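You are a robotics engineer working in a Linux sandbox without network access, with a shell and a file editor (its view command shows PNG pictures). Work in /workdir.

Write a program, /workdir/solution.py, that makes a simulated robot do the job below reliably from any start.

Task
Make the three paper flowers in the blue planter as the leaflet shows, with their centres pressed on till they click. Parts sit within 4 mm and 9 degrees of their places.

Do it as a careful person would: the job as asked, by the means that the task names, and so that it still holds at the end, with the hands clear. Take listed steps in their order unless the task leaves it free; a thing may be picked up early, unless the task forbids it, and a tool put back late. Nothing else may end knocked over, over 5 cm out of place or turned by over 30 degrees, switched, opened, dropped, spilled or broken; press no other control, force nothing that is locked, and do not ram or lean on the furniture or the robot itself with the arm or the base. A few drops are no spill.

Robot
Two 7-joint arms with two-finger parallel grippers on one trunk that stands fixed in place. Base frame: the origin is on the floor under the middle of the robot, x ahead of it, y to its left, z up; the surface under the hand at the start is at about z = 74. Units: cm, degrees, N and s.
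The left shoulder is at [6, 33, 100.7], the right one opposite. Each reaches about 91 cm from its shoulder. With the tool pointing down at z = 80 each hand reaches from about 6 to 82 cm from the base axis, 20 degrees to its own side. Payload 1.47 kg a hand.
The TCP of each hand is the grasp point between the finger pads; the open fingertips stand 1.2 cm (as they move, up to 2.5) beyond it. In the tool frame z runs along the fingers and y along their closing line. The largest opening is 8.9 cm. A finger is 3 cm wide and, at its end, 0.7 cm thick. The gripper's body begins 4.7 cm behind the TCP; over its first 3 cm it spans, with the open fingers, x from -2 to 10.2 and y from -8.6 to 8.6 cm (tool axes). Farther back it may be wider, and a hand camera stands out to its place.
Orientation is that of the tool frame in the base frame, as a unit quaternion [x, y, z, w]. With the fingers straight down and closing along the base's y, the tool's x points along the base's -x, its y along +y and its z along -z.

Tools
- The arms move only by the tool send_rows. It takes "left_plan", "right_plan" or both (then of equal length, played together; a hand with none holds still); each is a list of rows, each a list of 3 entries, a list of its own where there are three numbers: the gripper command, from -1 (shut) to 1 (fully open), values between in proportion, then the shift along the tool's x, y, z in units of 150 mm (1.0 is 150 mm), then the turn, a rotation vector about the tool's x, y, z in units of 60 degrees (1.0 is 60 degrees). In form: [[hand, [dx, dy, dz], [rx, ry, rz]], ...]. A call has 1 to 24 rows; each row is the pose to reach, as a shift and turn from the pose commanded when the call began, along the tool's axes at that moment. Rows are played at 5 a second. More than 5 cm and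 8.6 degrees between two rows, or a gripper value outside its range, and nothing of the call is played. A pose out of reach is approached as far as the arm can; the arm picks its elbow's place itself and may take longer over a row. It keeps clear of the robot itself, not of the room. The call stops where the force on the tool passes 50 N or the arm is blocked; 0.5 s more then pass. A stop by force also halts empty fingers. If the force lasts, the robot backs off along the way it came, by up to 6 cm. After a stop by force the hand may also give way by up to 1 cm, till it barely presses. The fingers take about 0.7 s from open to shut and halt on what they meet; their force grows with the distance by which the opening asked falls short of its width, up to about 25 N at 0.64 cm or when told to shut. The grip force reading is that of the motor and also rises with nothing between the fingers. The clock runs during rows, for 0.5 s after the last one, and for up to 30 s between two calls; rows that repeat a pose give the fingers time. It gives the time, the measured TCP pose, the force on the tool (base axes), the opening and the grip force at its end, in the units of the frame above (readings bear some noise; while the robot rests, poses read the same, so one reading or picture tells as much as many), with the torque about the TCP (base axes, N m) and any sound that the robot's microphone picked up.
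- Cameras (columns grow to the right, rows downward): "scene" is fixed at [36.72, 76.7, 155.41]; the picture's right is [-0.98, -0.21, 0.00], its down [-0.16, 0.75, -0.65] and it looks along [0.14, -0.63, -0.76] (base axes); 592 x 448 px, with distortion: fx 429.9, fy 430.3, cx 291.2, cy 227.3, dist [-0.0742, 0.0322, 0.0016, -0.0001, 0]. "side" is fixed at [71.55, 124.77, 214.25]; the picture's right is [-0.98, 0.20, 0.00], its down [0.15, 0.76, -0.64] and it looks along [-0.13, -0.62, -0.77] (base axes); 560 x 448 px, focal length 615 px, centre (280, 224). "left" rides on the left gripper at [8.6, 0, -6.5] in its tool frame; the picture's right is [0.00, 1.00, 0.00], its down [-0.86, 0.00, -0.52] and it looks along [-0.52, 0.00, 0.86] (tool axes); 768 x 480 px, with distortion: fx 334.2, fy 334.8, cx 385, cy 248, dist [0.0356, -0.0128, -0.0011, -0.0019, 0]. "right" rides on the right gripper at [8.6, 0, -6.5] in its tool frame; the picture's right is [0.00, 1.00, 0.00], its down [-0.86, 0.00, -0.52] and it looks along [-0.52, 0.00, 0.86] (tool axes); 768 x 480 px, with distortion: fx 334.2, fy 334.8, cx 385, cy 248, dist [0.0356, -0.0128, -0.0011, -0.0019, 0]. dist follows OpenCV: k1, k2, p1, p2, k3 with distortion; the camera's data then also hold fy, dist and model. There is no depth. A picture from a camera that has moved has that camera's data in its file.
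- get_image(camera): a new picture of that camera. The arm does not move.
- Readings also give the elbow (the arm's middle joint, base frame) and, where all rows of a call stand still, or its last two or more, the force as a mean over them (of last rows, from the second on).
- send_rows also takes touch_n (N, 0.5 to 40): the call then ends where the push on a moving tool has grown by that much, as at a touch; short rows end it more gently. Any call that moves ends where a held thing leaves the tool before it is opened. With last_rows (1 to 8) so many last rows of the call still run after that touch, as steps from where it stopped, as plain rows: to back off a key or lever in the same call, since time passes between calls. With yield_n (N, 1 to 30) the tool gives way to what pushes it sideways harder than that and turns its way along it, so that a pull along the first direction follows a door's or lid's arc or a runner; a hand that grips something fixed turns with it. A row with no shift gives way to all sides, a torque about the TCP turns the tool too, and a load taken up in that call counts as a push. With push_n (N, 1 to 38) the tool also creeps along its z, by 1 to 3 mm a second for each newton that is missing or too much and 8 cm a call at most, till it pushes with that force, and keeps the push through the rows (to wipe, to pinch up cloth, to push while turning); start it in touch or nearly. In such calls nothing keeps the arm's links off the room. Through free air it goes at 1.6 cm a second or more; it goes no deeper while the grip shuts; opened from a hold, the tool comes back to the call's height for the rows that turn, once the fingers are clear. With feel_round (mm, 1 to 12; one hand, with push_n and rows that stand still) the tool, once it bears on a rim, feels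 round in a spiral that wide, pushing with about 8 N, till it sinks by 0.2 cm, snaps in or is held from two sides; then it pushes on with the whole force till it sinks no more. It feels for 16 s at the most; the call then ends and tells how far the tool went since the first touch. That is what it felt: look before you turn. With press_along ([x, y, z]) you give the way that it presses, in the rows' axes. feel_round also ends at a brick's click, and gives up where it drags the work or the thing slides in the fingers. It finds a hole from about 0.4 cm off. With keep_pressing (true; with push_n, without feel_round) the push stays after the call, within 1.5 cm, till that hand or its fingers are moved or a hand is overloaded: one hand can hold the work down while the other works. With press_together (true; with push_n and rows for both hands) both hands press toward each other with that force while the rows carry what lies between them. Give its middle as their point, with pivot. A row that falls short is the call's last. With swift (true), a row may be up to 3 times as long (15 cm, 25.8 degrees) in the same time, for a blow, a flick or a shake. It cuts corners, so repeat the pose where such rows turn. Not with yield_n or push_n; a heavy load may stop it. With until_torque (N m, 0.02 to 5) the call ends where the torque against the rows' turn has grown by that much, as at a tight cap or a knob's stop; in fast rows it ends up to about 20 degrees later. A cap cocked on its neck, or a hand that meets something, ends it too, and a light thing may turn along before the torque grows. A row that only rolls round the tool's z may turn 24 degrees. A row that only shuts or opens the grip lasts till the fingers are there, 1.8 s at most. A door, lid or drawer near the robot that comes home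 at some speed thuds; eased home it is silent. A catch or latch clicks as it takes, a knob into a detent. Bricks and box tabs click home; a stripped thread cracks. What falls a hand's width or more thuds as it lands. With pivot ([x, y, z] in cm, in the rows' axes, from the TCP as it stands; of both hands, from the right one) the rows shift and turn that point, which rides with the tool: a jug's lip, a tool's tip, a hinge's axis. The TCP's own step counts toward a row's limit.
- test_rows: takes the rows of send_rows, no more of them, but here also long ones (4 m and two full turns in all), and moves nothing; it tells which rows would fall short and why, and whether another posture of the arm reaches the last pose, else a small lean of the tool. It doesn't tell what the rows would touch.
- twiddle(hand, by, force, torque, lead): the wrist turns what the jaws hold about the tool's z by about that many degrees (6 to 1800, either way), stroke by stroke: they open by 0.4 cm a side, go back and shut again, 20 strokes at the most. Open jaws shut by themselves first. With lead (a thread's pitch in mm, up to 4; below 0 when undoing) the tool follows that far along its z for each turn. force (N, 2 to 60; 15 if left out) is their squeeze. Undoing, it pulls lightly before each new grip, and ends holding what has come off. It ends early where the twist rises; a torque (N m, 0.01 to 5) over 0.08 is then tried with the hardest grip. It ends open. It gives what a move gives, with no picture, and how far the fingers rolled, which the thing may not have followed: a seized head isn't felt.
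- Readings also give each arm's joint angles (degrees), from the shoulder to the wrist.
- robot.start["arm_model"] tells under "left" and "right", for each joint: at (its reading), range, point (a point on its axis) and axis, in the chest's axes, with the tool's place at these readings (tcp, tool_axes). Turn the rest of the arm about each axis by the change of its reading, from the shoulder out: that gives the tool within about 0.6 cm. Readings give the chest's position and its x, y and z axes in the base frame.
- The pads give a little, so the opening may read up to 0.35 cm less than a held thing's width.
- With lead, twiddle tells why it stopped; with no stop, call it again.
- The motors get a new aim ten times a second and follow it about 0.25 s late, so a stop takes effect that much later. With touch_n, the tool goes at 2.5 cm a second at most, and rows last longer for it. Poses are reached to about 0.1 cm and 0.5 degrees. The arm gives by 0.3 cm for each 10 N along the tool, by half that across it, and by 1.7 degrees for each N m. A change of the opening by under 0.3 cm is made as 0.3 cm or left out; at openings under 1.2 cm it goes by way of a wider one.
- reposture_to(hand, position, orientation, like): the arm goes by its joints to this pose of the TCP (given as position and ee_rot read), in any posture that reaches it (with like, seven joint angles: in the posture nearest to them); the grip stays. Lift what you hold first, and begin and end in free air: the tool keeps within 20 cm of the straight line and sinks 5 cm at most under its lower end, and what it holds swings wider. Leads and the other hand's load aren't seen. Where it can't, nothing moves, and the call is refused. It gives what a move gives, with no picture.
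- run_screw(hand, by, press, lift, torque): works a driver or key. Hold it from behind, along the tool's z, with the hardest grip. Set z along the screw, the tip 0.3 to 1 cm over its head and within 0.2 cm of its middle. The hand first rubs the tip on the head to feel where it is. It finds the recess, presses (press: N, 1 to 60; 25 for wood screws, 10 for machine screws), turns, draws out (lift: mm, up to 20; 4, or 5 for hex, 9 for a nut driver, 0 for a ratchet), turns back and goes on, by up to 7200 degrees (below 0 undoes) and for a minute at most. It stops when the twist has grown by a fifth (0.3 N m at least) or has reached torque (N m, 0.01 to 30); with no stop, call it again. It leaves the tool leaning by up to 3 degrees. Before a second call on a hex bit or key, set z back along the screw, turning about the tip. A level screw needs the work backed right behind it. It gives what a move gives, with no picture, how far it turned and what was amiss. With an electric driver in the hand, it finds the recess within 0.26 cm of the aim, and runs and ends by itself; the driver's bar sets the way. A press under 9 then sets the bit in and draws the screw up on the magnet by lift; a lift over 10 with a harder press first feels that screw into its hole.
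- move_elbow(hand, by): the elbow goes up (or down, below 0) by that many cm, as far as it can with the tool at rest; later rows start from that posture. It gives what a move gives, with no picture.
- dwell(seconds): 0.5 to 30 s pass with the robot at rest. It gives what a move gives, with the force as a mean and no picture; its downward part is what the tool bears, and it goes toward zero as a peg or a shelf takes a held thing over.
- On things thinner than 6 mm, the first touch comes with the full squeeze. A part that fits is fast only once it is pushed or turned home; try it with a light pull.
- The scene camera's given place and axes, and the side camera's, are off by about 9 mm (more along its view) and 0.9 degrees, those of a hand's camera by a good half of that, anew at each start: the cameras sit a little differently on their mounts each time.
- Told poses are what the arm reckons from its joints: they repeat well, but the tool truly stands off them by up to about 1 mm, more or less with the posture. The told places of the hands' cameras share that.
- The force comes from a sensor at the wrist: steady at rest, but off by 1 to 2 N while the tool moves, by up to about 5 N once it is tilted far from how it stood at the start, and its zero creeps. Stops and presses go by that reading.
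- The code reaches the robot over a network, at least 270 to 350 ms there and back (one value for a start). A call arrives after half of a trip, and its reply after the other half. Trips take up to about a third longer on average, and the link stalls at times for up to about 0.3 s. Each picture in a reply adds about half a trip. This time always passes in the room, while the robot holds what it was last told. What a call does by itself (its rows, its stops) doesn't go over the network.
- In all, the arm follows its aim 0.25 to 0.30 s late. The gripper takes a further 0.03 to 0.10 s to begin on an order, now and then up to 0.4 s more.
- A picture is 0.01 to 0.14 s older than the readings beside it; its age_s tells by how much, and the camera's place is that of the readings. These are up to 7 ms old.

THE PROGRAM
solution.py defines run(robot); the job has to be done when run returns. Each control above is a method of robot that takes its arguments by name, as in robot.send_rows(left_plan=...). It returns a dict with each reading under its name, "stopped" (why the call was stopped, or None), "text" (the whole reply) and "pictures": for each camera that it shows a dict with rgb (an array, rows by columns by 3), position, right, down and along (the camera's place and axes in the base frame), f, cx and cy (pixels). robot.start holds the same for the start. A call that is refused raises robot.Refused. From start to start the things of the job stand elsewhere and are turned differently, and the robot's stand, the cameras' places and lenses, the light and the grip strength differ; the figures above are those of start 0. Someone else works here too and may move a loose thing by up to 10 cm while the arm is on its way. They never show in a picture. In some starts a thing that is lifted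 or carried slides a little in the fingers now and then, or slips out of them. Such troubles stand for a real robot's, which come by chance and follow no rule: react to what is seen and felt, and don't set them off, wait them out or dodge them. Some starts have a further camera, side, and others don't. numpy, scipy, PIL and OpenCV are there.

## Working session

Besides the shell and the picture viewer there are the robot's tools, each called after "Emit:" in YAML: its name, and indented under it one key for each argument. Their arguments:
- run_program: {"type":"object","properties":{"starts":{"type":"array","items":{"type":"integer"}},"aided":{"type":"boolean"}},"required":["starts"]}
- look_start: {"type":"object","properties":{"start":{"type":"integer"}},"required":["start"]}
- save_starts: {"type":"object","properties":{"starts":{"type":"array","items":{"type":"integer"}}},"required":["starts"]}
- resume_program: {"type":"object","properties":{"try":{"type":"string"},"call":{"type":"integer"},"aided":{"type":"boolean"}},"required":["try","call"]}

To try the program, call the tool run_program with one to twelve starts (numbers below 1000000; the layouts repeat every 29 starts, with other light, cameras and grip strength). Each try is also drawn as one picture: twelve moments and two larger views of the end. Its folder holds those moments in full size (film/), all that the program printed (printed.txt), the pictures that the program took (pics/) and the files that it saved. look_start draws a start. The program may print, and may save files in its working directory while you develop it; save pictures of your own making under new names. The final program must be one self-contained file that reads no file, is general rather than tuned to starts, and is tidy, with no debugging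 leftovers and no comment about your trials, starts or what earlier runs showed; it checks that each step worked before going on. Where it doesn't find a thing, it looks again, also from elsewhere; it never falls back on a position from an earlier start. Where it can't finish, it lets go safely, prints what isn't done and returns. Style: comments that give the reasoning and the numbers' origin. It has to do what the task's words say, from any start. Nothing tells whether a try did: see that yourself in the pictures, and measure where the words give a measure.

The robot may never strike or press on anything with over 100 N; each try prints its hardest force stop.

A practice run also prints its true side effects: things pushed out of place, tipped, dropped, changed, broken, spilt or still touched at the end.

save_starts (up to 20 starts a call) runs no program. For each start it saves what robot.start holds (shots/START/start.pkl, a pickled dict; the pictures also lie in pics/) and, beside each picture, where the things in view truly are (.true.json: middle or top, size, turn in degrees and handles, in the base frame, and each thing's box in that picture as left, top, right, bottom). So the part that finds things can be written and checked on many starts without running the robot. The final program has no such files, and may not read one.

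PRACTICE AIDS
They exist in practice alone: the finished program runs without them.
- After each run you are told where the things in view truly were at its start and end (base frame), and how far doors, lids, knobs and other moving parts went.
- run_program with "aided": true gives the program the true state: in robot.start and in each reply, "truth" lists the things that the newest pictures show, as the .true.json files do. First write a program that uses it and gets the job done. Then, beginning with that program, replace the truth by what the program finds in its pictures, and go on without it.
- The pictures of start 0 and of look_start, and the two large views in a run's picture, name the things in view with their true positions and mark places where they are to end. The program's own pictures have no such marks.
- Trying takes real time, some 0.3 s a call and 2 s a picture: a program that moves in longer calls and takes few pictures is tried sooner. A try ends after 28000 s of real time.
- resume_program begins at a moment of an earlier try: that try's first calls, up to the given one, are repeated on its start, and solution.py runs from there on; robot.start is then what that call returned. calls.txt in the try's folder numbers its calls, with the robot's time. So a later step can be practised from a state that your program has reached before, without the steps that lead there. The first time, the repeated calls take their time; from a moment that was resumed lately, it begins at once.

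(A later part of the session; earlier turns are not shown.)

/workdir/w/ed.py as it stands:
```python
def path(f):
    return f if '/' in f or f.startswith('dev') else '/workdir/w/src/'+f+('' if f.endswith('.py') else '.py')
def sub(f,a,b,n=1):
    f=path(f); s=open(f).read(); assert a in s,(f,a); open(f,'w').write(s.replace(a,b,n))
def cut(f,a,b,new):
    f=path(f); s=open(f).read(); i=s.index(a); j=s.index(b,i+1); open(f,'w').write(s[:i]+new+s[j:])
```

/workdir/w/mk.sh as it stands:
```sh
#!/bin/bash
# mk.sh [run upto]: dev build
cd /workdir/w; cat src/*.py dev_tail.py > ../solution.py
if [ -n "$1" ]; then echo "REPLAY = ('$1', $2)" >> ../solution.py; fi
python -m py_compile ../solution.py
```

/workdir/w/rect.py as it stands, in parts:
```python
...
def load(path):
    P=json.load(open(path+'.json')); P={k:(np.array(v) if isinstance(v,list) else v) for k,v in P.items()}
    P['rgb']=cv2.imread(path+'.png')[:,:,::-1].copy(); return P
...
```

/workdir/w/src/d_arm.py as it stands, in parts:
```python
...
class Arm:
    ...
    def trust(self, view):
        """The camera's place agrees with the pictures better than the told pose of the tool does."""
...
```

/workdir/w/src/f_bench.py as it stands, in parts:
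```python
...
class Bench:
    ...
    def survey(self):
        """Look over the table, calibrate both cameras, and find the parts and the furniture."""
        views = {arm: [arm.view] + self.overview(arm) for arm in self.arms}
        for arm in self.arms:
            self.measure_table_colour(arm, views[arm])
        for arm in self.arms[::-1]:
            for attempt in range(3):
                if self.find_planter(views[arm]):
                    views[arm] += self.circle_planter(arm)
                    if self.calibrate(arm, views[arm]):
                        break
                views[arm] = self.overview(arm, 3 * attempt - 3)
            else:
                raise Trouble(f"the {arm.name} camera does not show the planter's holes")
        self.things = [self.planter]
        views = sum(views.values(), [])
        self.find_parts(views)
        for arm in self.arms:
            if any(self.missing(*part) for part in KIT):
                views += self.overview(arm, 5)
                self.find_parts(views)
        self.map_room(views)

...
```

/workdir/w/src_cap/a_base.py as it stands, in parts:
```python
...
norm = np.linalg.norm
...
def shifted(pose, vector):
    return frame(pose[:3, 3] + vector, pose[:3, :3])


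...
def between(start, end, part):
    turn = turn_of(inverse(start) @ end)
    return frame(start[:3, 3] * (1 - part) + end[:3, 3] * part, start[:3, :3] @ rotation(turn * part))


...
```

```bash
cd /workdir/w; cat > off.py <<'E'
import glob,re,pickle,numpy as np,sys
np.set_printoptions(precision=2,suppress=True,linewidth=170)
A=[];B=[]
for d in sorted(sum([glob.glob('/workdir/runs/'+p+'*') for p in sys.argv[1:]],[])):
    try: R=pickle.load(open(d+'/rec.pkl','rb'))
    except Exception: continue
    if R['base']: continue
    L=open(d+'/log.txt').read().split('\n'); cal={}; rows={'left':[],'right':[]}
    for l in L:
        m=re.match(r'\[(\d+)\] calibrate: (\w+) True.*err \[([^\]]*)\]',l)
        if m: cal[m[2]]=np.array(m[3].split(),float)[:2]
        m=re.match(r'\[(\d+)\] refine: 2v (\w+ (?:large ring|small ring|centre)) +\[([^\]]*)\].*mf (\S+) \| err \[([^\]]*)\]',l)
        if m and float(m[3].split()[2])>84:
            e=np.array(m[5].split(),float)[:2]
            if np.linalg.norm(e)<0.7: rows[R['log'][int(m[1])-1][1]['camera']].append(e)
    if len(cal)<2: continue
    s=''
    for a in rows:
        if rows[a]:
            e=np.array(rows[a]); own=np.linalg.norm(e-cal[a],axis=1); com=np.linalg.norm(e-cal['right'],axis=1); A+=list(own); B+=list(com)
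            s+=f' {a[0]} n{len(e):3} own {own.mean():.2f}/{own.max():.2f} com {com.mean():.2f}/{com.max():.2f}'
    print(d[14:],'L-R',cal['left']-cal['right'],s)
print('own',np.percentile(A,[50,90,99,100]),'common',np.percentile(B,[50,90,99,100]))
E
python off.py 032 036 049 059
```

```text
032_start17 L-R [-0.01  0.17]  l n 25 own 0.06/0.11 com 0.18/0.25 r n  5 own 0.08/0.10 com 0.08/0.10
032_start18 L-R [-0.06  0.19]  l n  3 own 0.06/0.09 com 0.23/0.27 r n 27 own 0.06/0.13 com 0.06/0.13
032_start19 L-R [0.13 0.08]  l n 25 own 0.05/0.09 com 0.19/0.25 r n  5 own 0.06/0.15 com 0.06/0.15
032_start20 L-R [-0.03  0.08]  l n 19 own 0.06/0.10 com 0.11/0.16 r n 11 own 0.05/0.09 com 0.05/0.09
032_start21 L-R [-0.11 -0.12]  l n 24 own 0.06/0.12 com 0.14/0.21 r n  7 own 0.06/0.09 com 0.06/0.09
032_start22 L-R [-0.08 -0.03]  l n 13 own 0.08/0.12 com 0.11/0.15 r n 17 own 0.07/0.12 com 0.07/0.12
032_start23 L-R [0.11 0.14]  l n 25 own 0.06/0.10 com 0.20/0.28 r n  6 own 0.07/0.10 com 0.07/0.10
032_start24 L-R [ 0.02 -0.16]  l n  9 own 0.05/0.09 com 0.20/0.25 r n 21 own 0.10/0.15 com 0.10/0.15
032_start25 L-R [ 0.13 -0.03]  l n 11 own 0.07/0.09 com 0.15/0.17 r n 19 own 0.07/0.13 com 0.07/0.13
032_start26 L-R [ 0.07 -0.14]  l n 23 own 0.05/0.12 com 0.13/0.19 r n  9 own 0.03/0.06 com 0.03/0.06
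032_start27 L-R [-0.11  0.14]  l n 32 own 0.06/0.12 com 0.22/0.29 r n  6 own 0.06/0.10 com 0.06/0.10
032_start28 L-R [ 0.13 -0.02]  l n 23 own 0.04/0.08 com 0.14/0.19 r n  7 own 0.05/0.08 com 0.05/0.08
036_start29 L-R [0.11 0.13]  l n 23 own 0.04/0.07 com 0.18/0.24 r n  7 own 0.04/0.07 com 0.04/0.07
036_start33 L-R [-0.11  0.  ]  l n 25 own 0.05/0.11 com 0.11/0.16 r n  6 own 0.08/0.14 com 0.08/0.14
036_start39 L-R [-0.16 -0.1 ] 
036_start40 L-R [0.08 0.08]  l n  3 own 0.13/0.13 com 0.08/0.09 r n 27 own 0.09/0.15 com 0.09/0.15
036_start42 L-R [0.08 0.03] 
036_start45 L-R [ 0.06 -0.05]  l n 23 own 0.05/0.09 com 0.09/0.13 r n  7 own 0.04/0.07 com 0.04/0.07
036_start53 L-R [-0.05  0.07]  l n  9 own 0.06/0.10 com 0.09/0.12 r n 21 own 0.06/0.10 com 0.06/0.10
036_start54 L-R [-0.06 -0.11]  l n 12 own 0.06/0.13 com 0.14/0.20 r n 20 own 0.06/0.10 com 0.06/0.10
049_start58 L-R [0.18 0.14]  l n 39 own 0.06/0.12 com 0.28/0.34 r n  9 own 0.05/0.08 com 0.05/0.08
049_start59 L-R [ 0.12 -0.01]  l n 24 own 0.04/0.07 com 0.11/0.16 r n  6 own 0.06/0.08 com 0.06/0.08
049_start60 L-R [-0.04  0.09]  l n  6 own 0.07/0.09 com 0.07/0.10 r n  7 own 0.06/0.12 com 0.06/0.12
049_start61 L-R [-0.02 -0.13]  l n 23 own 0.04/0.09 com 0.16/0.21 r n  7 own 0.08/0.11 com 0.08/0.11
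049_start62 L-R [-0.11 -0.19]  l n 43 own 0.09/0.14 com 0.27/0.34 r n  5 own 0.06/0.09 com 0.06/0.09
049_start63 L-R [0.15 0.14]  l n  9 own 0.04/0.09 com 0.22/0.26 r n 21 own 0.07/0.12 com 0.07/0.12
049_start64 L-R [ 0.   -0.06]  l n 21 own 0.07/0.12 com 0.11/0.15 r n 11 own 0.04/0.06 com 0.04/0.06
049_start65 L-R [-0.22 -0.06]  l n 46 own 0.05/0.10 com 0.25/0.32 r n  4 own 0.05/0.08 com 0.05/0.08
049_start66 L-R [ 0.03 -0.04]  l n  4 own 0.06/0.08 com 0.10/0.10 r n 26 own 0.06/0.11 com 0.06/0.11
049_start67 L-R [-0.02 -0.13]  l n 25 own 0.06/0.09 com 0.18/0.22 r n  7 own 0.08/0.12 com 0.08/0.12
049_start68 L-R [-0.06 -0.1 ]  l n 24 own 0.05/0.11 com 0.15/0.21 r n  6 own 0.07/0.11 com 0.07/0.11
049_start69 L-R [-0.13  0.03]  l n  3 own 0.11/0.15 com 0.06/0.07 r n 27 own 0.08/0.15 com 0.08/0.15
059_start70 L-R [ 0.03 -0.01]  l n  7 own 0.06/0.09 com 0.08/0.11 r n 23 own 0.07/0.12 com 0.07/0.12
059_start71 L-R [ 0.05 -0.1 ]  l n 15 own 0.13/0.20 com 0.23/0.29 r n 15 own 0.11/0.18 com 0.11/0.18
059_start72 L-R [0.04 0.02]  l n 23 own 0.07/0.12 com 0.04/0.09 r n  7 own 0.07/0.12 com 0.07/0.12
059_start73 L-R [0.11 0.01]  l n 10 own 0.04/0.06 com 0.12/0.16 r n 20 own 0.06/0.11 com 0.06/0.11
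059_start74 L-R [-0.16  0.13]  l n 39 own 0.11/0.17 com 0.27/0.32 r n  7 own 0.07/0.13 com 0.07/0.13
059_start75 L-R [-0.04 -0.08]  l n 23 own 0.06/0.11 com 0.06/0.12 r n  7 own 0.03/0.04 com 0.03/0.04
059_start76 L-R [0.1  0.16]  l n  5 own 0.08/0.10 com 0.16/0.19 r n 25 own 0.05/0.09 com 0.05/0.09
059_start77 L-R [ 0.1  -0.13]  l n 25 own 0.04/0.09 com 0.20/0.24 r n  5 own 0.04/0.07 com 0.04/0.07
059_start78 L-R [-0.27  0.1 ]  l n 39 own 0.09/0.18 com 0.37/0.43 r n  9 own 0.06/0.12 com 0.06/0.12
own [0.06 0.11 0.16 0.2 ] common [0.12 0.26 0.39 0.43]
```

```bash
cd /workdir/w; python - <<'E'
from ed import *
sub('f_bench','''        self.things = [self.planter]
        views = sum(views.values(), [])
''','''            places.append(self.planter.pose)
        # Each arm stands off its told place by a millimetre or two, yet both must agree at the planter.
        # A larger difference means that the planter has been moved in between.
        miss = (places[0] - places[1])[:3, 3]
        if norm(miss) < 0.6:
            arm.offset = arm.offset + miss
            arm.trust(arm.view)
            self.planter.pose = shifted(self.planter.pose, miss)
        self.things = [self.planter]
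        views = sum(views.values(), [])
''')
sub('f_bench','''        for arm in self.arms[::-1]:
            for attempt in range(3):''','''        places = []
        for arm in self.arms[::-1]:
            for attempt in range(3):''')
E
sed -n '/def survey/,/def search/p' src/f_bench.py; ./mk.sh
```

```text
    def survey(self):
        """Look over the table, calibrate both cameras, and find the parts and the furniture."""
        views = {arm: [arm.view] + self.overview(arm) for arm in self.arms}
        for arm in self.arms:
            self.measure_table_colour(arm, views[arm])
        places = []
        for arm in self.arms[::-1]:
            for attempt in range(3):
                if self.find_planter(views[arm]):
                    views[arm] += self.circle_planter(arm)
                    if self.calibrate(arm, views[arm]):
                        break
                views[arm] = self.overview(arm, 3 * attempt - 3)
            else:
                raise Trouble(f"the {arm.name} camera does not show the planter's holes")
            places.append(self.planter.pose)
        # Each arm stands off its told place by a millimetre or two, yet both must agree at the planter.
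        # A larger difference means that the planter has been moved in between.
        miss = (places[0] - places[1])[:3, 3]
        if norm(miss) < 0.6:
            arm.offset = arm.offset + miss
            arm.trust(arm.view)
            self.planter.pose = shifted(self.planter.pose, miss)
        self.things = [self.planter]
        views = sum(views.values(), [])
        self.find_parts(views)
        for arm in self.arms:
            if any(self.missing(*part) for part in KIT):
                views += self.overview(arm, 5)
                self.find_parts(views)
        self.map_room(views)

    def search(self, kind, colour):
```

```bash
cd /workdir/w; python - <<'E'
from ed import *
sub('f_bench','''        miss = (places[0] - places[1])[:3, 3]
        if norm(miss) < 0.6:
            arm.offset = arm.offset + miss
            arm.trust(arm.view)
''','''        miss, second = (places[0] - places[1])[:3, 3], self.arms[0]
        if norm(miss) < 0.6:
            second.offset = second.offset + miss
            second.trust(second.view)
''')
E
./mk.sh
```

```text
(no output)
```

Emit:
run_program:
  starts: [78,79,80,81,82,83,84,85,86]
  aided: true

```text
start 78: the program ran to its end; ended at 1546 s after 768 calls; force stops 0; side effects: none; picture: runs/060_start78/film.png
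truly, at the start (base frame, cm): flower planter middle [62.9, 4.0, 76.3], turned -95.0 degrees; short stem middle [59.9, 23.5, 81.6], turned 90.0 degrees; leaf pair middle [60.3, -38.1, 74.9], turned 170.0 degrees; large petal ring middle [55.7, 34.1, 75.5], turned 138.0 degrees; small petal ring middle [72.8, -22.6, 75.4], turned -149.0 degrees; tall stem middle [81.1, 23.5, 83.6], turned 90.0 degrees; leaf pair middle [49.7, -41.3, 74.7], turned 81.0 degrees; large petal ring middle [81.1, 34.5, 75.5], turned 90.0 degrees; small petal ring middle [46.6, -21.5, 74.6], turned -76.0 degrees; short stem middle [70.5, 23.5, 81.6], turned 90.0 degrees; leaf pair middle [76.4, -42.4, 74.7], turned 129.0 degrees; large petal ring middle [70.5, 34.5, 75.5], turned 90.0 degrees; small petal ring middle [84.4, -22.3, 75.4], turned 9.0 degrees; flower centre middle [71.1, -5.4, 74.8], turned -133.0 degrees; flower centre middle [68.6, -15.9, 75.6], turned -167.0 degrees; flower centre middle [72.3, 13.5, 74.8], turned -70.0 degrees
truly, at the end (base frame, cm): flower planter middle [62.9, 4.0, 76.3], turned -95.0 degrees; short stem middle [62.1, -4.8, 82.0], turned 57.0 degrees; leaf pair middle [63.7, 12.8, 81.2], turned -58.0 degrees; large petal ring middle [62.2, -4.7, 86.4], turned 85.0 degrees; small petal ring middle [62.2, -4.7, 87.5], turned -95.0 degrees; tall stem middle [62.9, 4.0, 84.0], turned 57.0 degrees; leaf pair middle [62.1, -4.7, 81.2], turned -59.0 degrees; large petal ring middle [62.9, 4.0, 90.4], turned 40.0 degrees; small petal ring middle [62.9, 4.0, 91.5], turned -95.0 degrees; short stem middle [63.7, 12.8, 82.0], turned 114.0 degrees; leaf pair middle [63.0, 3.9, 81.2], turned 121.0 degrees; large petal ring middle [63.7, 12.8, 86.4], turned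 41.0 degrees; small petal ring middle [63.7, 12.8, 87.5], turned -35.0 degrees; flower centre middle [63.7, 12.8, 88.9], turned 97.0 degrees; flower centre middle [62.1, -4.8, 88.9], turned -127.0 degrees; flower centre middle [62.9, 4.0, 92.9], turned 17.0 degrees
Adjusting green leaf pair [-0.02  0.06  6.68]
Trying again: the fingers did not get hold of the orange small ring.
Done: the three flowers are made.
calls 767 cpu 149

start 79: the program ran to its end; ended at 1388 s after 708 calls; force stops 0; side effects: none; picture: runs/060_start79/film.png
truly, at the start (base frame, cm): flower planter middle [55.9, 9.1, 76.3], turned -100.0 degrees; short stem middle [49.9, 28.5, 81.6], turned 90.0 degrees; leaf pair middle [55.2, -28.5, 75.5], turned -152.0 degrees; large petal ring middle [35.1, 38.3, 74.7], turned -66.0 degrees; small petal ring middle [62.7, -17.5, 75.4], turned 176.0 degrees; tall stem middle [71.1, 28.5, 83.6], turned 90.0 degrees; leaf pair middle [56.6, -43.5, 74.7], turned 133.0 degrees; large petal ring middle [69.7, 36.4, 75.5], turned -179.0 degrees; small petal ring middle [39.2, -15.6, 74.6], turned 156.0 degrees; short stem middle [60.5, 28.5, 81.6], turned 90.0 degrees; leaf pair middle [71.7, -37.2, 74.7], turned 23.0 degrees; large petal ring middle [60.5, 39.5, 75.5], turned 90.0 degrees; small petal ring middle [74.9, -22.4, 75.4], turned -62.0 degrees; flower centre middle [56.5, -8.7, 75.6], turned -106.0 degrees; flower centre middle [54.8, -13.0, 75.6], turned -100.0 degrees; flower centre middle [67.5, -10.2, 75.6], turned -100.0 degrees
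truly, at the end (base frame, cm): flower planter middle [55.9, 9.1, 76.3], turned -100.0 degrees; short stem middle [54.4, 0.4, 82.0], turned 90.0 degrees; leaf pair middle [54.4, 0.4, 81.2], turned -66.0 degrees; large petal ring middle [54.4, 0.4, 86.4], turned 169.0 degrees; small petal ring middle [54.4, 0.4, 87.5], turned -161.0 degrees; tall stem middle [55.9, 9.1, 84.0], turned 106.0 degrees; leaf pair middle [57.5, 17.8, 81.2], turned -64.0 degrees; large petal ring middle [55.9, 9.1, 90.4], turned 170.0 degrees; small petal ring middle [55.9, 9.1, 91.5], turned 140.0 degrees; short stem middle [57.5, 17.8, 82.0], turned 128.0 degrees; leaf pair middle [55.9, 9.2, 81.2], turned 115.0 degrees; large petal ring middle [57.5, 17.7, 86.4], turned 34.0 degrees; small petal ring middle [57.5, 17.8, 87.5], turned 21.0 degrees; flower centre middle [57.5, 17.8, 88.9], turned 112.0 degrees; flower centre middle [54.4, 0.4, 88.9], turned -104.0 degrees; flower centre middle [55.9, 9.1, 92.9], turned -122.0 degrees
Done: the three flowers are made.
calls 707 cpu 142

start 80: the program ran to its end; ended at 1758 s after 862 calls; force stops 0; side effects: none; picture: runs/060_start80/film.png
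truly, at the start (base frame, cm): flower planter middle [49.8, -0.1, 76.3], turned -83.0 degrees; short stem middle [49.9, 18.5, 81.6], turned 90.0 degrees; leaf pair middle [60.5, -38.5, 75.5], turned 172.0 degrees; large petal ring middle [41.3, 19.9, 74.7], turned 147.0 degrees; small petal ring middle [60.5, -30.5, 75.4], turned 90.0 degrees; tall stem middle [71.1, 18.5, 83.6], turned 90.0 degrees; leaf pair middle [86.9, -29.5, 74.7], turned 144.0 degrees; large petal ring middle [71.1, 29.5, 75.5], turned 90.0 degrees; small petal ring middle [36.5, -25.3, 74.6], turned 44.0 degrees; short stem middle [60.5, 18.5, 81.6], turned 90.0 degrees; leaf pair middle [81.3, -38.4, 74.7], turned 23.0 degrees; large petal ring middle [61.0, 26.0, 75.5], turned 20.0 degrees; small petal ring middle [69.7, -28.2, 75.4], turned 80.0 degrees; flower centre middle [60.3, -5.9, 74.8], turned 60.0 degrees; flower centre middle [45.8, -22.4, 75.6], turned 48.0 degrees; flower centre middle [65.6, -2.4, 74.8], turned 157.0 degrees
truly, at the end (base frame, cm): flower planter middle [49.8, -0.1, 76.3], turned -83.0 degrees; short stem middle [48.7, 8.6, 82.0], turned 107.0 degrees; leaf pair middle [48.7, 8.6, 81.2], turned 133.0 degrees; large petal ring middle [48.7, 8.6, 86.4], turned 142.0 degrees; small petal ring middle [48.7, 8.6, 87.5], turned -143.0 degrees; tall stem middle [49.8, -0.1, 84.0], turned 68.0 degrees; leaf pair middle [49.8, -0.1, 81.2], turned -48.0 degrees; large petal ring middle [49.8, -0.2, 90.4], turned 51.0 degrees; small petal ring middle [49.8, -0.2, 91.5], turned 94.0 degrees; short stem middle [50.9, -8.8, 82.0], turned 48.0 degrees; leaf pair middle [50.9, -8.8, 81.2], turned 132.0 degrees; large petal ring middle [50.9, -8.8, 86.4], turned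 52.0 degrees; small petal ring middle [50.8, -8.8, 87.5], turned 156.0 degrees; flower centre middle [48.7, 8.7, 89.0], turned 81.0 degrees; flower centre middle [30.4, -19.9, 75.0], turned -47.0 degrees; flower centre middle [50.9, -8.8, 89.0], turned 177.0 degrees
nger where it was.
Trying again: the yellow centre is no longer where it was.
Trying again: the yellow centre is no longer where it was.
Trying again: the yellow centre is no longer where it was.
Trying again: the yellow centre is no longer where it was.
Trying again: the yellow centre is no longer where it was.
Trying again: the yellow centre is no longer where it was.
cut short
calls 862 cpu 222

start 81: the program ran to its end; ended at 88 s after 49 calls; force stops 0; side effects: none; picture: runs/060_start81/film.png
truly, at the start (base frame, cm): flower planter middle [59.2, 14.4, 76.3], turned -97.0 degrees; short stem middle [54.9, 33.5, 81.6], turned 90.0 degrees; leaf pair middle [38.6, -21.6, 74.7], turned 101.0 degrees; large petal ring middle [46.0, 35.7, 74.7], turned 50.0 degrees; small petal ring middle [67.1, -17.4, 75.5], turned -100.0 degrees; tall stem middle [76.1, 33.5, 83.6], turned 90.0 degrees; leaf pair middle [76.3, -34.7, 74.7], turned -126.0 degrees; large petal ring middle [74.6, 40.9, 75.5], turned -6.0 degrees; small petal ring middle [45.4, -16.6, 74.6], turned 62.0 degrees; short stem middle [65.5, 33.5, 81.6], turned 90.0 degrees; leaf pair middle [62.8, -36.2, 74.7], turned 128.0 degrees; large petal ring middle [59.8, 46.6, 75.5], turned 113.0 degrees; small petal ring middle [77.8, -14.7, 75.5], turned 90.0 degrees; flower centre middle [52.1, 9.7, 74.8], turned -170.0 degrees; flower centre middle [51.2, -7.7, 75.6], turned 145.0 degrees; flower centre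 middle [71.5, 20.7, 74.8], turned 57.0 degrees
truly, at the end (base frame, cm): flower planter middle [59.2, 14.4, 76.3], turned -97.0 degrees; short stem middle [54.9, 33.5, 81.6], turned 90.0 degrees; leaf pair middle [38.6, -21.6, 74.7], turned 101.0 degrees; large petal ring middle [46.0, 35.7, 74.7], turned 50.0 degrees; small petal ring middle [67.1, -17.4, 75.5], turned -100.0 degrees; tall stem middle [76.1, 33.5, 83.6], turned 90.0 degrees; leaf pair middle [76.3, -34.7, 74.7], turned -126.0 degrees; large petal ring middle [74.6, 40.9, 75.5], turned -6.0 degrees; small petal ring middle [45.4, -16.6, 74.6], turned 62.0 degrees; short stem middle [65.5, 33.5, 81.6], turned 90.0 degrees; leaf pair middle [62.8, -36.2, 74.7], turned 128.0 degrees; large petal ring middle [59.8, 46.6, 75.5], turned 113.0 degrees; small petal ring middle [77.8, -14.7, 75.5], turned 90.0 degrees; flower centre middle [52.1, 9.7, 74.8], turned -170.0 degrees; flower centre middle [51.2, -7.7, 75.6], turned 145.0 degrees; flower centre middle [71.5, 20.7, 74.8], turned 57.0 degrees
Giving up: reposture_to was refused: it found no way there; nothing moved.
Not done: the first end flower lacks its green short stem; the first end fl
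calls 46 cpu 6

start 82: the program ran to its end; ended at 1512 s after 754 calls; force stops 0; side effects: none; picture: runs/060_start82/film.png
truly, at the start (base frame, cm): flower planter middle [52.2, -7.9, 76.3], turned -85.0 degrees; short stem middle [49.9, 13.5, 81.6], turned 90.0 degrees; leaf pair middle [37.0, -45.3, 74.7], turned 102.0 degrees; large petal ring middle [36.5, 16.0, 74.7], turned 0.0 degrees; small petal ring middle [57.7, -33.1, 75.4], turned -77.0 degrees; tall stem middle [71.1, 13.5, 83.6], turned 90.0 degrees; leaf pair middle [87.2, -39.1, 74.7], turned 143.0 degrees; large petal ring middle [71.1, 24.5, 75.5], turned 90.0 degrees; small petal ring middle [44.8, -36.5, 75.1], turned -125.0 degrees; short stem middle [60.5, 13.5, 81.6], turned 90.0 degrees; leaf pair middle [65.5, -54.2, 74.7], turned -177.0 degrees; large petal ring middle [60.5, 24.5, 75.5], turned 90.0 degrees; small petal ring middle [68.0, -39.7, 75.4], turned -10.0 degrees; flower centre middle [40.9, -25.0, 74.8], turned -145.0 degrees; flower centre middle [62.9, -17.5, 74.8], turned -142.0 degrees; flower centre middle [71.1, 1.8, 74.8], turned 136.0 degrees
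truly, at the end (base frame, cm): flower planter middle [52.2, -7.9, 76.3], turned -85.0 degrees; short stem middle [51.4, 0.9, 82.0], turned 86.0 degrees; leaf pair middle [51.4, 0.9, 81.2], turned -49.0 degrees; large petal ring middle [51.4, 0.9, 86.4], turned -85.0 degrees; small petal ring middle [51.4, 1.0, 87.5], turned -144.0 degrees; tall stem middle [52.2, -7.9, 84.0], turned 67.0 degrees; leaf pair middle [52.3, -7.9, 81.2], turned 131.0 degrees; large petal ring middle [52.2, -7.9, 90.4], turned 51.0 degrees; small petal ring middle [52.2, -7.9, 91.5], turned 36.0 degrees; short stem middle [53.0, -16.6, 82.0], turned 104.0 degrees; leaf pair middle [53.0, -16.6, 81.2], turned -50.0 degrees; large petal ring middle [52.9, -16.6, 86.4], turned 50.0 degrees; small petal ring middle [53.0, -16.6, 87.5], turned 95.0 degrees; flower centre middle [51.4, 0.9, 88.9], turned -138.0 degrees; flower centre middle [53.0, -16.6, 88.9], turned -158.0 degrees; flower centre middle [52.2, -7.9, 92.9], turned 158.0 degrees
Adjusting green leaf pair [-0.05  0.07 -8.36]
Done: the three flowers are made.
calls 752 cpu 151

start 83: the program ran to its end; ended at 1960 s after 933 calls; force stops 0; side effects: none; picture: runs/060_start83/film.png
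truly, at the start (base frame, cm): flower planter middle [50.7, -1.6, 76.3], turned -75.0 degrees; short stem middle [49.9, 18.5, 81.6], turned 90.0 degrees; leaf pair middle [54.3, -43.0, 75.2], turned -91.0 degrees; large petal ring middle [37.6, 19.6, 74.7], turned 111.0 degrees; small petal ring middle [64.7, -30.4, 75.4], turned -177.0 degrees; tall stem middle [71.1, 18.5, 83.6], turned 90.0 degrees; leaf pair middle [70.6, -43.0, 75.0], turned 5.0 degrees; large petal ring middle [72.6, 26.8, 75.6], turned -173.0 degrees; small petal ring middle [47.9, -26.4, 75.4], turned 45.0 degrees; short stem middle [60.5, 18.5, 81.6], turned 90.0 degrees; leaf pair middle [46.5, -49.8, 74.7], turned -155.0 degrees; large petal ring middle [60.5, 29.5, 75.5], turned 90.0 degrees; small petal ring middle [73.0, -27.4, 75.4], turned 79.0 degrees; flower centre middle [49.8, -18.8, 75.6], turned -158.0 degrees; flower centre middle [59.8, -10.2, 74.8], turned 107.0 degrees; flower centre middle [71.5, -9.4, 74.8], turned -177.0 degrees
truly, at the end (base frame, cm): flower planter middle [50.7, -1.6, 76.3], turned -75.0 degrees; short stem middle [48.4, 6.9, 82.0], turned 114.0 degrees; leaf pair middle [53.0, -10.1, 81.2], turned 141.0 degrees; large petal ring middle [48.4, 7.0, 86.4], turned 105.0 degrees; small petal ring middle [48.4, 6.9, 87.5], turned 47.0 degrees; tall stem middle [50.7, -1.6, 84.0], turned 66.0 degrees; leaf pair middle [50.7, -1.5, 81.2], turned 141.0 degrees; large petal ring middle [50.7, -1.6, 90.4], turned 149.0 degrees; small petal ring middle [50.7, -1.6, 91.5], turned 105.0 degrees; short stem middle [53.0, -10.0, 82.0], turned 95.0 degrees; leaf pair middle [48.4, 7.0, 81.2], turned 141.0 degrees; large petal ring middle [53.0, -10.0, 86.4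], turned 16.0 degrees; small petal ring middle [53.0, -10.0, 87.5], turned 105.0 degrees; flower centre middle [53.0, -10.0, 88.9], turned -136.0 degrees; flower centre middle [48.4, 6.9, 88.9], turned 138.0 degrees; flower centre middle [50.7, -1.6, 92.9], turned -168.0 degrees
Aside yellow centre [ 59.89 -10.23  74.9 ]
Adjusting green leaf pair [ -0.11   0.06 -11.05]
Trying again: the right arm was stopped: stopped (right hand): the held thi
The white small ring slipped from the fingers.
Trying again: the left arm was stopped: stopped in row 6 (left hand): the h
The yellow centre slipped from the fingers.
Done: the three flowers are made.
calls 933 cpu 229

start 84: the program ran to its end; ended at 1668 s after 857 calls; force stops 0; side effects: none; picture: runs/060_start84/film.png
truly, at the start (base frame, cm): flower planter middle [54.6, 12.5, 76.3], turned -91.0 degrees; short stem middle [49.9, 33.5, 81.6], turned 90.0 degrees; leaf pair middle [38.7, -22.8, 74.7], turned 53.0 degrees; large petal ring middle [36.0, 35.6, 74.7], turned 90.0 degrees; small petal ring middle [63.4, -16.3, 75.4], turned -9.0 degrees; tall stem middle [71.1, 33.5, 83.6], turned 90.0 degrees; leaf pair middle [61.1, -38.5, 74.7], turned 69.0 degrees; large petal ring middle [71.1, 44.5, 75.5], turned 90.0 degrees; small petal ring middle [47.2, -15.8, 75.4], turned -44.0 degrees; short stem middle [60.5, 33.5, 81.6], turned 90.0 degrees; leaf pair middle [80.6, -13.5, 74.7], turned 164.0 degrees; large petal ring middle [54.0, 40.9, 75.5], turned 163.0 degrees; small petal ring middle [70.5, -15.5, 75.4], turned 90.0 degrees; flower centre middle [40.2, -5.4, 74.8], turned 57.0 degrees; flower centre middle [61.7, 11.0, 74.8], turned 166.0 degrees; flower centre middle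 [65.1, 18.6, 74.8], turned -33.0 degrees
truly, at the end (base frame, cm): flower planter middle [54.6, 12.5, 76.3], turned -91.0 degrees; short stem middle [54.4, 3.7, 82.0], turned 36.0 degrees; leaf pair middle [54.4, 3.7, 81.2], turned -56.0 degrees; large petal ring middle [54.4, 3.7, 86.4], turned 44.0 degrees; small petal ring middle [54.4, 3.7, 87.5], turned 29.0 degrees; tall stem middle [54.6, 12.5, 84.0], turned 40.0 degrees; leaf pair middle [54.7, 21.3, 81.2], turned 124.0 degrees; large petal ring middle [54.5, 12.5, 90.4], turned 46.0 degrees; small petal ring middle [54.6, 12.4, 91.5], turned -30.0 degrees; short stem middle [54.7, 21.3, 82.0], turned 22.0 degrees; leaf pair middle [54.5, 12.6, 81.2], turned 126.0 degrees; large petal ring middle [54.7, 21.4, 86.4], turned 180.0 degrees; small petal ring middle [54.7, 21.3, 87.5], turned 149.0 degrees; flower centre middle [54.7, 21.3, 88.9], turned 59.0 degrees; flower centre middle [54.4, 3.7, 88.9], turned -133.0 degrees; flower centre middle [54.6, 12.5, 92.9], turned 29.0 degrees
Aside yellow centre [61.6  10.98 74.8 ]
Trying again: the left arm was stopped: stopped (left hand): the held thing
The orange small ring slipped from the fingers.
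Done: the three flowers are made.
calls 856 cpu 174

start 85: the program ran to its end; ended at 1412 s after 715 calls; force stops 0; side effects: none; picture: runs/060_start85/film.png
truly, at the start (base frame, cm): flower planter middle [50.0, 1.8, 76.3], turned -87.0 degrees; short stem middle [49.9, 23.5, 81.6], turned 90.0 degrees; leaf pair middle [46.1, -34.4, 75.5], turned 135.0 degrees; large petal ring middle [37.4, 34.9, 74.7], turned -49.0 degrees; small petal ring middle [61.8, -28.4, 75.4], turned 128.0 degrees; tall stem middle [71.1, 23.5, 83.6], turned 90.0 degrees; leaf pair middle [76.7, -33.8, 75.1], turned 4.0 degrees; large petal ring middle [71.7, 31.5, 75.6], turned -177.0 degrees; small petal ring middle [38.0, -20.9, 74.6], turned -80.0 degrees; short stem middle [60.5, 23.5, 81.6], turned 90.0 degrees; leaf pair middle [54.5, -45.0, 74.7], turned 148.0 degrees; large petal ring middle [60.4, 31.6, 75.6], turned -133.0 degrees; small petal ring middle [72.7, -23.5, 75.4], turned 81.0 degrees; flower centre middle [62.4, -9.0, 74.8], turned -16.0 degrees; flower centre middle [60.5, 0.6, 74.8], turned -109.0 degrees; flower centre middle [60.6, 13.1, 74.8], turned -71.0 degrees
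truly, at the end (base frame, cm): flower planter middle [50.0, 1.8, 76.3], turned -87.0 degrees; short stem middle [49.5, 10.6, 82.0], turned 105.0 degrees; leaf pair middle [49.4, 10.6, 81.2], turned 128.0 degrees; large petal ring middle [49.5, 10.6, 86.4], turned 3.0 degrees; small petal ring middle [49.5, 10.6, 87.5], turned 153.0 degrees; tall stem middle [50.0, 1.8, 84.0], turned 50.0 degrees; leaf pair middle [50.0, 1.8, 81.2], turned -52.0 degrees; large petal ring middle [50.1, 1.8, 90.4], turned -177.0 degrees; small petal ring middle [50.1, 1.8, 91.5], turned -28.0 degrees; short stem middle [50.5, -7.0, 82.0], turned 103.0 degrees; leaf pair middle [50.5, -7.0, 81.2], turned -50.0 degrees; large petal ring middle [50.5, -7.0, 86.4], turned 138.0 degrees; small petal ring middle [50.5, -7.0, 87.5], turned 153.0 degrees; flower centre middle [50.0, 1.8, 92.9], turned 61.0 degrees; flower centre middle [49.5, 10.6, 88.9], turned -140.0 degrees; flower centre middle [50.5, -7.0, 88.9], turned -42.0 degrees
Done: the three flowers are made.
calls 714 cpu 162

start 86: the program ran to its end; ended at 1494 s after 712 calls; force stops 0; side effects: none; picture: runs/060_start86/film.png
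truly, at the start (base frame, cm): flower planter middle [53.7, 2.4, 76.3], turned -89.0 degrees; short stem middle [49.9, 23.5, 81.6], turned 90.0 degrees; leaf pair middle [84.2, -26.5, 74.7], turned -23.0 degrees; large petal ring middle [49.4, 30.6, 75.5], turned 15.0 degrees; small petal ring middle [57.2, -24.5, 75.4], turned 101.0 degrees; tall stem middle [71.1, 23.5, 83.6], turned 90.0 degrees; leaf pair middle [56.1, -46.2, 74.7], turned 162.0 degrees; large petal ring middle [72.6, 30.6, 75.5], turned 96.0 degrees; small petal ring middle [44.1, -21.4, 74.9], turned 61.0 degrees; short stem middle [60.5, 23.5, 81.6], turned 90.0 degrees; leaf pair middle [77.9, -34.5, 74.8], turned 178.0 degrees; large petal ring middle [60.5, 34.5, 75.5], turned 90.0 degrees; small petal ring middle [65.7, -29.0, 75.4], turned -97.0 degrees; flower centre middle [46.7, -3.0, 74.8], turned -179.0 degrees; flower centre middle [53.1, -15.8, 75.6], turned -88.0 degrees; flower centre middle [65.1, 5.3, 74.8], turned -30.0 degrees
truly, at the end (base frame, cm): flower planter middle [53.7, 2.4, 76.3], turned -89.0 degrees; short stem middle [53.5, 11.2, 82.0], turned 76.0 degrees; leaf pair middle [53.7, 2.5, 81.2], turned -53.0 degrees; large petal ring middle [53.5, 11.2, 86.4], turned -3.0 degrees; small petal ring middle [53.6, 11.2, 87.5], turned 31.0 degrees; tall stem middle [53.7, 2.4, 84.0], turned 61.0 degrees; leaf pair middle [53.6, 11.2, 81.2], turned 126.0 degrees; large petal ring middle [53.7, 2.4, 90.4], turned 92.0 degrees; small petal ring middle [53.7, 2.4, 91.5], turned -148.0 degrees; short stem middle [53.9, -6.4, 82.0], turned 101.0 degrees; leaf pair middle [53.9, -6.3, 81.2], turned -54.0 degrees; large petal ring middle [53.9, -6.4, 86.4], turned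 4.0 degrees; small petal ring middle [53.9, -6.4, 87.5], turned -89.0 degrees; flower centre middle [53.5, 11.2, 88.9], turned 96.0 degrees; flower centre middle [53.9, -6.4, 88.9], turned -139.0 degrees; flower centre middle [53.7, 2.4, 92.9], turned -102.0 degrees
Done: the three flowers are made.
calls 711 cpu 155
```

```bash
cd /workdir/w; python score.py 060; cut -c1-220 ../runs/060_start81/log.txt | head -20; tail -8 ../runs/060_start81/calls.txt | cut -c1-250
```

```text
060_start78 DONE  leaf 0.14/2 large 0.09/1 small 0.09/0 flower 0.05 | calls 767 F 3 retry 1 slip 0 leant 0 adj 1 pecks 17 lay 1
060_start79 DONE  leaf 0.10/1 large 0.10/1 small 0.08/1 flower 0.08 | calls 707 F 3 retry 0 slip 0 leant 0 adj 0 pecks 16 lay 0
060_start80 fail  leaf 0.04/1 large 0.10/1 small 0.10/3 flower 23.27 | calls 862 F 6 retry 12 slip 2 leant 0 adj 0 pecks 15 lay 2
060_start81 fail  leaf 44.27/64 large 23.47/15 small 28.32/21 flower 15.05 | calls 46 F 2 retry 0 slip 0 leant 0 adj 0 pecks 0 lay 0
060_start82 DONE  leaf 0.10/1 large 0.09/1 small 0.14/1 flower 0.07 | calls 752 F 4 retry 0 slip 0 leant 0 adj 1 pecks 17 lay 1
060_start83 DONE  leaf 0.10/1 large 0.10/1 small 0.10/2 flower 0.10 | calls 933 F 4 retry 2 slip 2 leant 0 adj 1 pecks 16 lay 3
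060_start84 DONE  leaf 0.14/2 large 0.11/2 small 0.10/1 flower 0.05 | calls 856 F 4 retry 1 slip 1 leant 0 adj 0 pecks 16 lay 2
060_start85 DONE  leaf 0.14/2 large 0.10/0 small 0.10/1 flower 0.04 | calls 714 F 2 retry 0 slip 0 leant 0 adj 0 pecks 16 lay 1
060_start86 DONE  leaf 0.11/1 large 0.05/4 small 0.05/1 flower 0.05 | calls 711 F 4 retry 0 slip 0 leant 0 adj 0 pecks 15 lay 1
[41] calibrate: left True n 14 mount [-0.02 -0.09  0.9 ] [-0.46 -0.35  0.22] off -0.01 pale blue planter [59.18 14.45 74.  ] y83 t0 mf 1.00 | err [-0.02  0.05  0.05] yaw 0 tilt 0
   [44] REFUSED reposture_to it found no way there; nothing moved [128.   1.  -0. 137. -36.  88. 151.] [ 77.   2.  10. 115. -13.  90. 157.]
   [44] REFUSED reposture_to it found no way there; nothing moved [102.   1.   5. 126. -24.  89. 154.] [ 77.   2.  10. 115. -13.  90. 157.]
   [45] REFUSED reposture_to it found no way there; nothing moved [102.   1.   5. 126. -24.  89. 154.] [ 82.   2.  15. 120. -19.  90. 156.]
Giving up: reposture_to was refused: it found no way there; nothing moved.
Not done: the first end flower lacks its green short stem; the first end flower lacks its green leaf pair; the first end flower lacks its pink large ring; the first end flower lacks its white small ring; the first end fl
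calls 46 cpu 6
39 70.2 s reposture_to
40 70.5 s get_image
41 71.7 s get_image
42 76.7 s reposture_to
43 80.9 s reposture_to
44 81.2 s get_image
45 83.4 s reposture_to
46 87.9 s reposture_to
```

```bash
cd /workdir/w; grep -n "Trying\|slipped" ../runs/060_start80/log.txt | cut -c1-120 | head -12; grep -n "yellow" ../runs/060_start80/log.txt | sed 's/refine: //; s/  */ /g; s/yellow //' | cut -c1-130 | sed -n '22,75p'
```

```text
170:Trying again: the left arm was stopped: stopped (left hand): the held thing left the tool; the commanded pose is now
171:The pink large ring slipped from the fingers.
308:Trying again: the left arm was stopped: stopped in row 7 (left hand): the held thing left the tool; the commanded po
309:The yellow centre slipped from the fingers.
321:Trying again: the yellow centre is no longer where it was.
340:Trying again: the yellow centre is no longer where it was.
368:Trying again: the yellow centre is no longer where it was.
396:Trying again: the yellow centre is no longer where it was.
403:Trying again: the yellow centre is no longer where it was.
410:Trying again: the yellow centre is no longer where it was.
417:Trying again: the yellow centre is no longer where it was.
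424:Trying again: the yellow centre is no longer where it was.
321:Trying again: the centre is no longer where it was.
334:[724] choose: centre [ 30. -20.] cost 15.7 right (225, 32) False
335:[730] 2v centre [ 29.63 -20.51 75.03] y130 t90 mf 0.01 | err [-0.16 -0.09 0.03] yaw 0 tilt 85
336:[730] 2v centre [ 29.63 -20.5 75.03] y130 t90 mf 0.01 | err [-0.16 -0.09 0.03] yaw 0 tilt 85
337:[730] make_out: True centre [ 29.63 -20.5 75.03] y130 t90 mf 0.01 | err [-0.16 -0.09 0.03] yaw 0 tilt 85
338:[730] choose: centre [ 30. -20.] cost 15.5 right (225, 32) False
339:[732] 1v FAILED centre [ 29.63 -20.5 75.03] y130 t90 mf 1.00 | err [-0.16 -0.09 0.03] yaw 0 tilt 85
340:Trying again: the centre is no longer where it was.
341:[732] choose: centre [60. -6.] cost 3.2 left (75, -38) True
346:[743] 2v centre [60.16 -5.92 73.99] y-3 t0 mf 0.00 | err [-0.14 -0.02 -0.01] yaw 0 tilt 0
347:[743] 2v centre [60.16 -5.91 74. ] y-3 t0 mf 0.00 | err [-0.15 -0.01 -0. ] yaw 0 tilt 0
348:[743] make_out: True centre [60.16 -5.91 74. ] y-3 t0 mf 0.00 | err [-0.15 -0.01 -0. ] yaw 0 tilt 0
349:[743] choose: centre [60. -6.] cost 3.2 left (75, -38) True
350:[745] 1v centre [60.17 -5.94 74. ] y-3 t0 mf 0.00 | err [-0.14 -0.04 -0. ] yaw 0 tilt 0
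352:[751] 1v centre [60.06 -5.94 76.94] y-3 t0 mf 0.00 | err [-0.14 0.06 -0.06] yaw 0 tilt 0
354:[755] 1v centre [48.56 8.66 91.29] y17 t1 mf 0.00 | err [-0.15 -0.03 -0.01] yaw 0 tilt 1
356:[757] 1v centre [48.52 8.72 89.54] y17 t1 mf 0.00 | err [-0.09 0.02 0.04] yaw 0 tilt 1
359:[766] 2v centre [48.61 8.69 88.17] y20 t0 mf 0.00 | err [-0.09 -0.01 -0.03] yaw 0 tilt 0
360:[766] inspect: centre errors [-0.03 0.06 0. ] clock 1598.1 cpu 196
362:[766] choose: centre [ 30. -20.] cost 18.5 right (225, 32) False
363:[772] 2v centre [ 29.6 -20.52 74.95] y130 t90 mf 0.00 | err [-0.19 -0.11 -0.05] yaw 0 tilt 85
364:[772] 2v centre [ 29.59 -20.52 74.94] y129 t90 mf 0.00 | err [-0.19 -0.11 -0.06] yaw 0 tilt 85
365:[772] make_out: True centre [ 29.59 -20.52 74.94] y129 t90 mf 0.00 | err [-0.19 -0.11 -0.06] yaw 0 tilt 85
366:[772] choose: centre [ 30. -20.] cost 18.6 right (225, 32) False
367:[774] 1v FAILED centre [ 29.59 -20.52 74.94] y129 t90 mf 1.00 | err [-0.19 -0.11 -0.06] yaw 0 tilt 85
368:Trying again: the centre is no longer where it was.
369:[774] choose: centre [66. -2.] cost 2.0 left (90, -25) True
374:[787] 2v centre [65.47 -2.36 74.09] y4 t0 mf 0.03 | err [-0.13 0.04 0.09] yaw 0 tilt 0
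375:[787] 2v centre [65.46 -2.36 74.06] y-3 t0 mf 0.03 | err [-0.14 0.04 0.06] yaw 0 tilt 0
376:[787] make_out: True centre [65.46 -2.36 74.06] y-3 t0 mf 0.03 | err [-0.14 0.04 0.06] yaw 0 tilt 0
377:[787] choose: centre [65. -2.] cost 2.0 left (90, -25) True
378:[789] 1v centre [65.45 -2.38 74.06] y-3 t0 mf 0.03 | err [-0.15 0.02 0.06] yaw 0 tilt 0
380:[795] 1v centre [65.44 -2.36 77. ] y-3 t0 mf 0.00 | err [-0.06 -0.06 0.1 ] yaw 0 tilt 0
382:[799] 1v centre [50.8 -8.81 91.35] y17 t1 mf 0.00 | err [-0.1 -0.01 0.05] yaw 0 tilt 1
384:[801] 1v centre [50.74 -8.86 89.62] y18 t0 mf 0.00 | err [-0.06 -0.05 0.02] yaw 0 tilt 1
387:[810] 2v centre [50.8 -8.8 88.21] y13 t0 mf 0.00 | err [-0.1 0. 0.01] yaw 0 tilt 0
388:[810] inspect: centre errors [0.01 0.06 0. ] clock 1673.4 cpu 203
390:[810] choose: centre [ 30. -20.] cost 21.6 right (225, 32) False
391:[817] 2v centre [ 29.61 -20.54 75. ] y130 t90 mf 0.01 | err [-0.17 -0.12 0. ] yaw 0 tilt 85
392:[817] 2v centre [ 29.61 -20.53 75. ] y129 t90 mf 0.01 | err [-0.17 -0.12 -0. ] yaw 0 tilt 85
393:[817] make_out: True centre [ 29.61 -20.53 75. ] y129 t90 mf 0.01 | err [-0.17 -0.12 -0. ] yaw 0 tilt 85
394:[817] choose: centre [ 30. -20.] cost 21.6 right (225, 32) False
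395:[819] 1v FAILED centre [ 29.61 -20.53 75. ] y129 t90 mf 1.00 | err [-0.17 -0.12 -0. ] yaw 0 tilt 85
396:Trying again: the centre is no longer where it was.
397:[819] choose: centre [ 30. -20.] cost 24.6 right (225, 32) False
398:[824] 2v centre [ 29.61 -20.53 75.01] y130 t90 mf 0.00 | err [-0.18 -0.12 0.01] yaw 0 tilt 85
399:[824] 2v centre [ 29.6 -20.52 74.99] y128 t90 mf 0.00 | err [-0.17 -0.13 -0.01] yaw 0 tilt 85
400:[824] make_out: True centre [ 29.6 -20.52 74.99] y128 t90 mf 0.00 | err [-0.17 -0.13 -0.01] yaw 0 tilt 85
401:[824] choose: centre [ 30. -20.] cost 24.7 right (225, 32) False
402:[826] 1v FAILED centre [ 29.6 -20.52 74.99] y128 t90 mf 1.00 | err [-0.17 -0.13 -0.01] yaw 0 tilt 85
403:Trying again: the centre is no longer where it was.
404:[826] choose: centre [ 30. -20.] cost 27.7 right (225, 32) False
405:[831] 2v centre [ 29.63 -20.51 75. ] y130 t90 mf 0.01 | err [-0.15 -0.1 0. ] yaw 0 tilt 85
406:[831] 2v centre [ 29.64 -20.52 75. ] y130 t90 mf 0.01 | err [-0.15 -0.1 0. ] yaw 0 tilt 85
```

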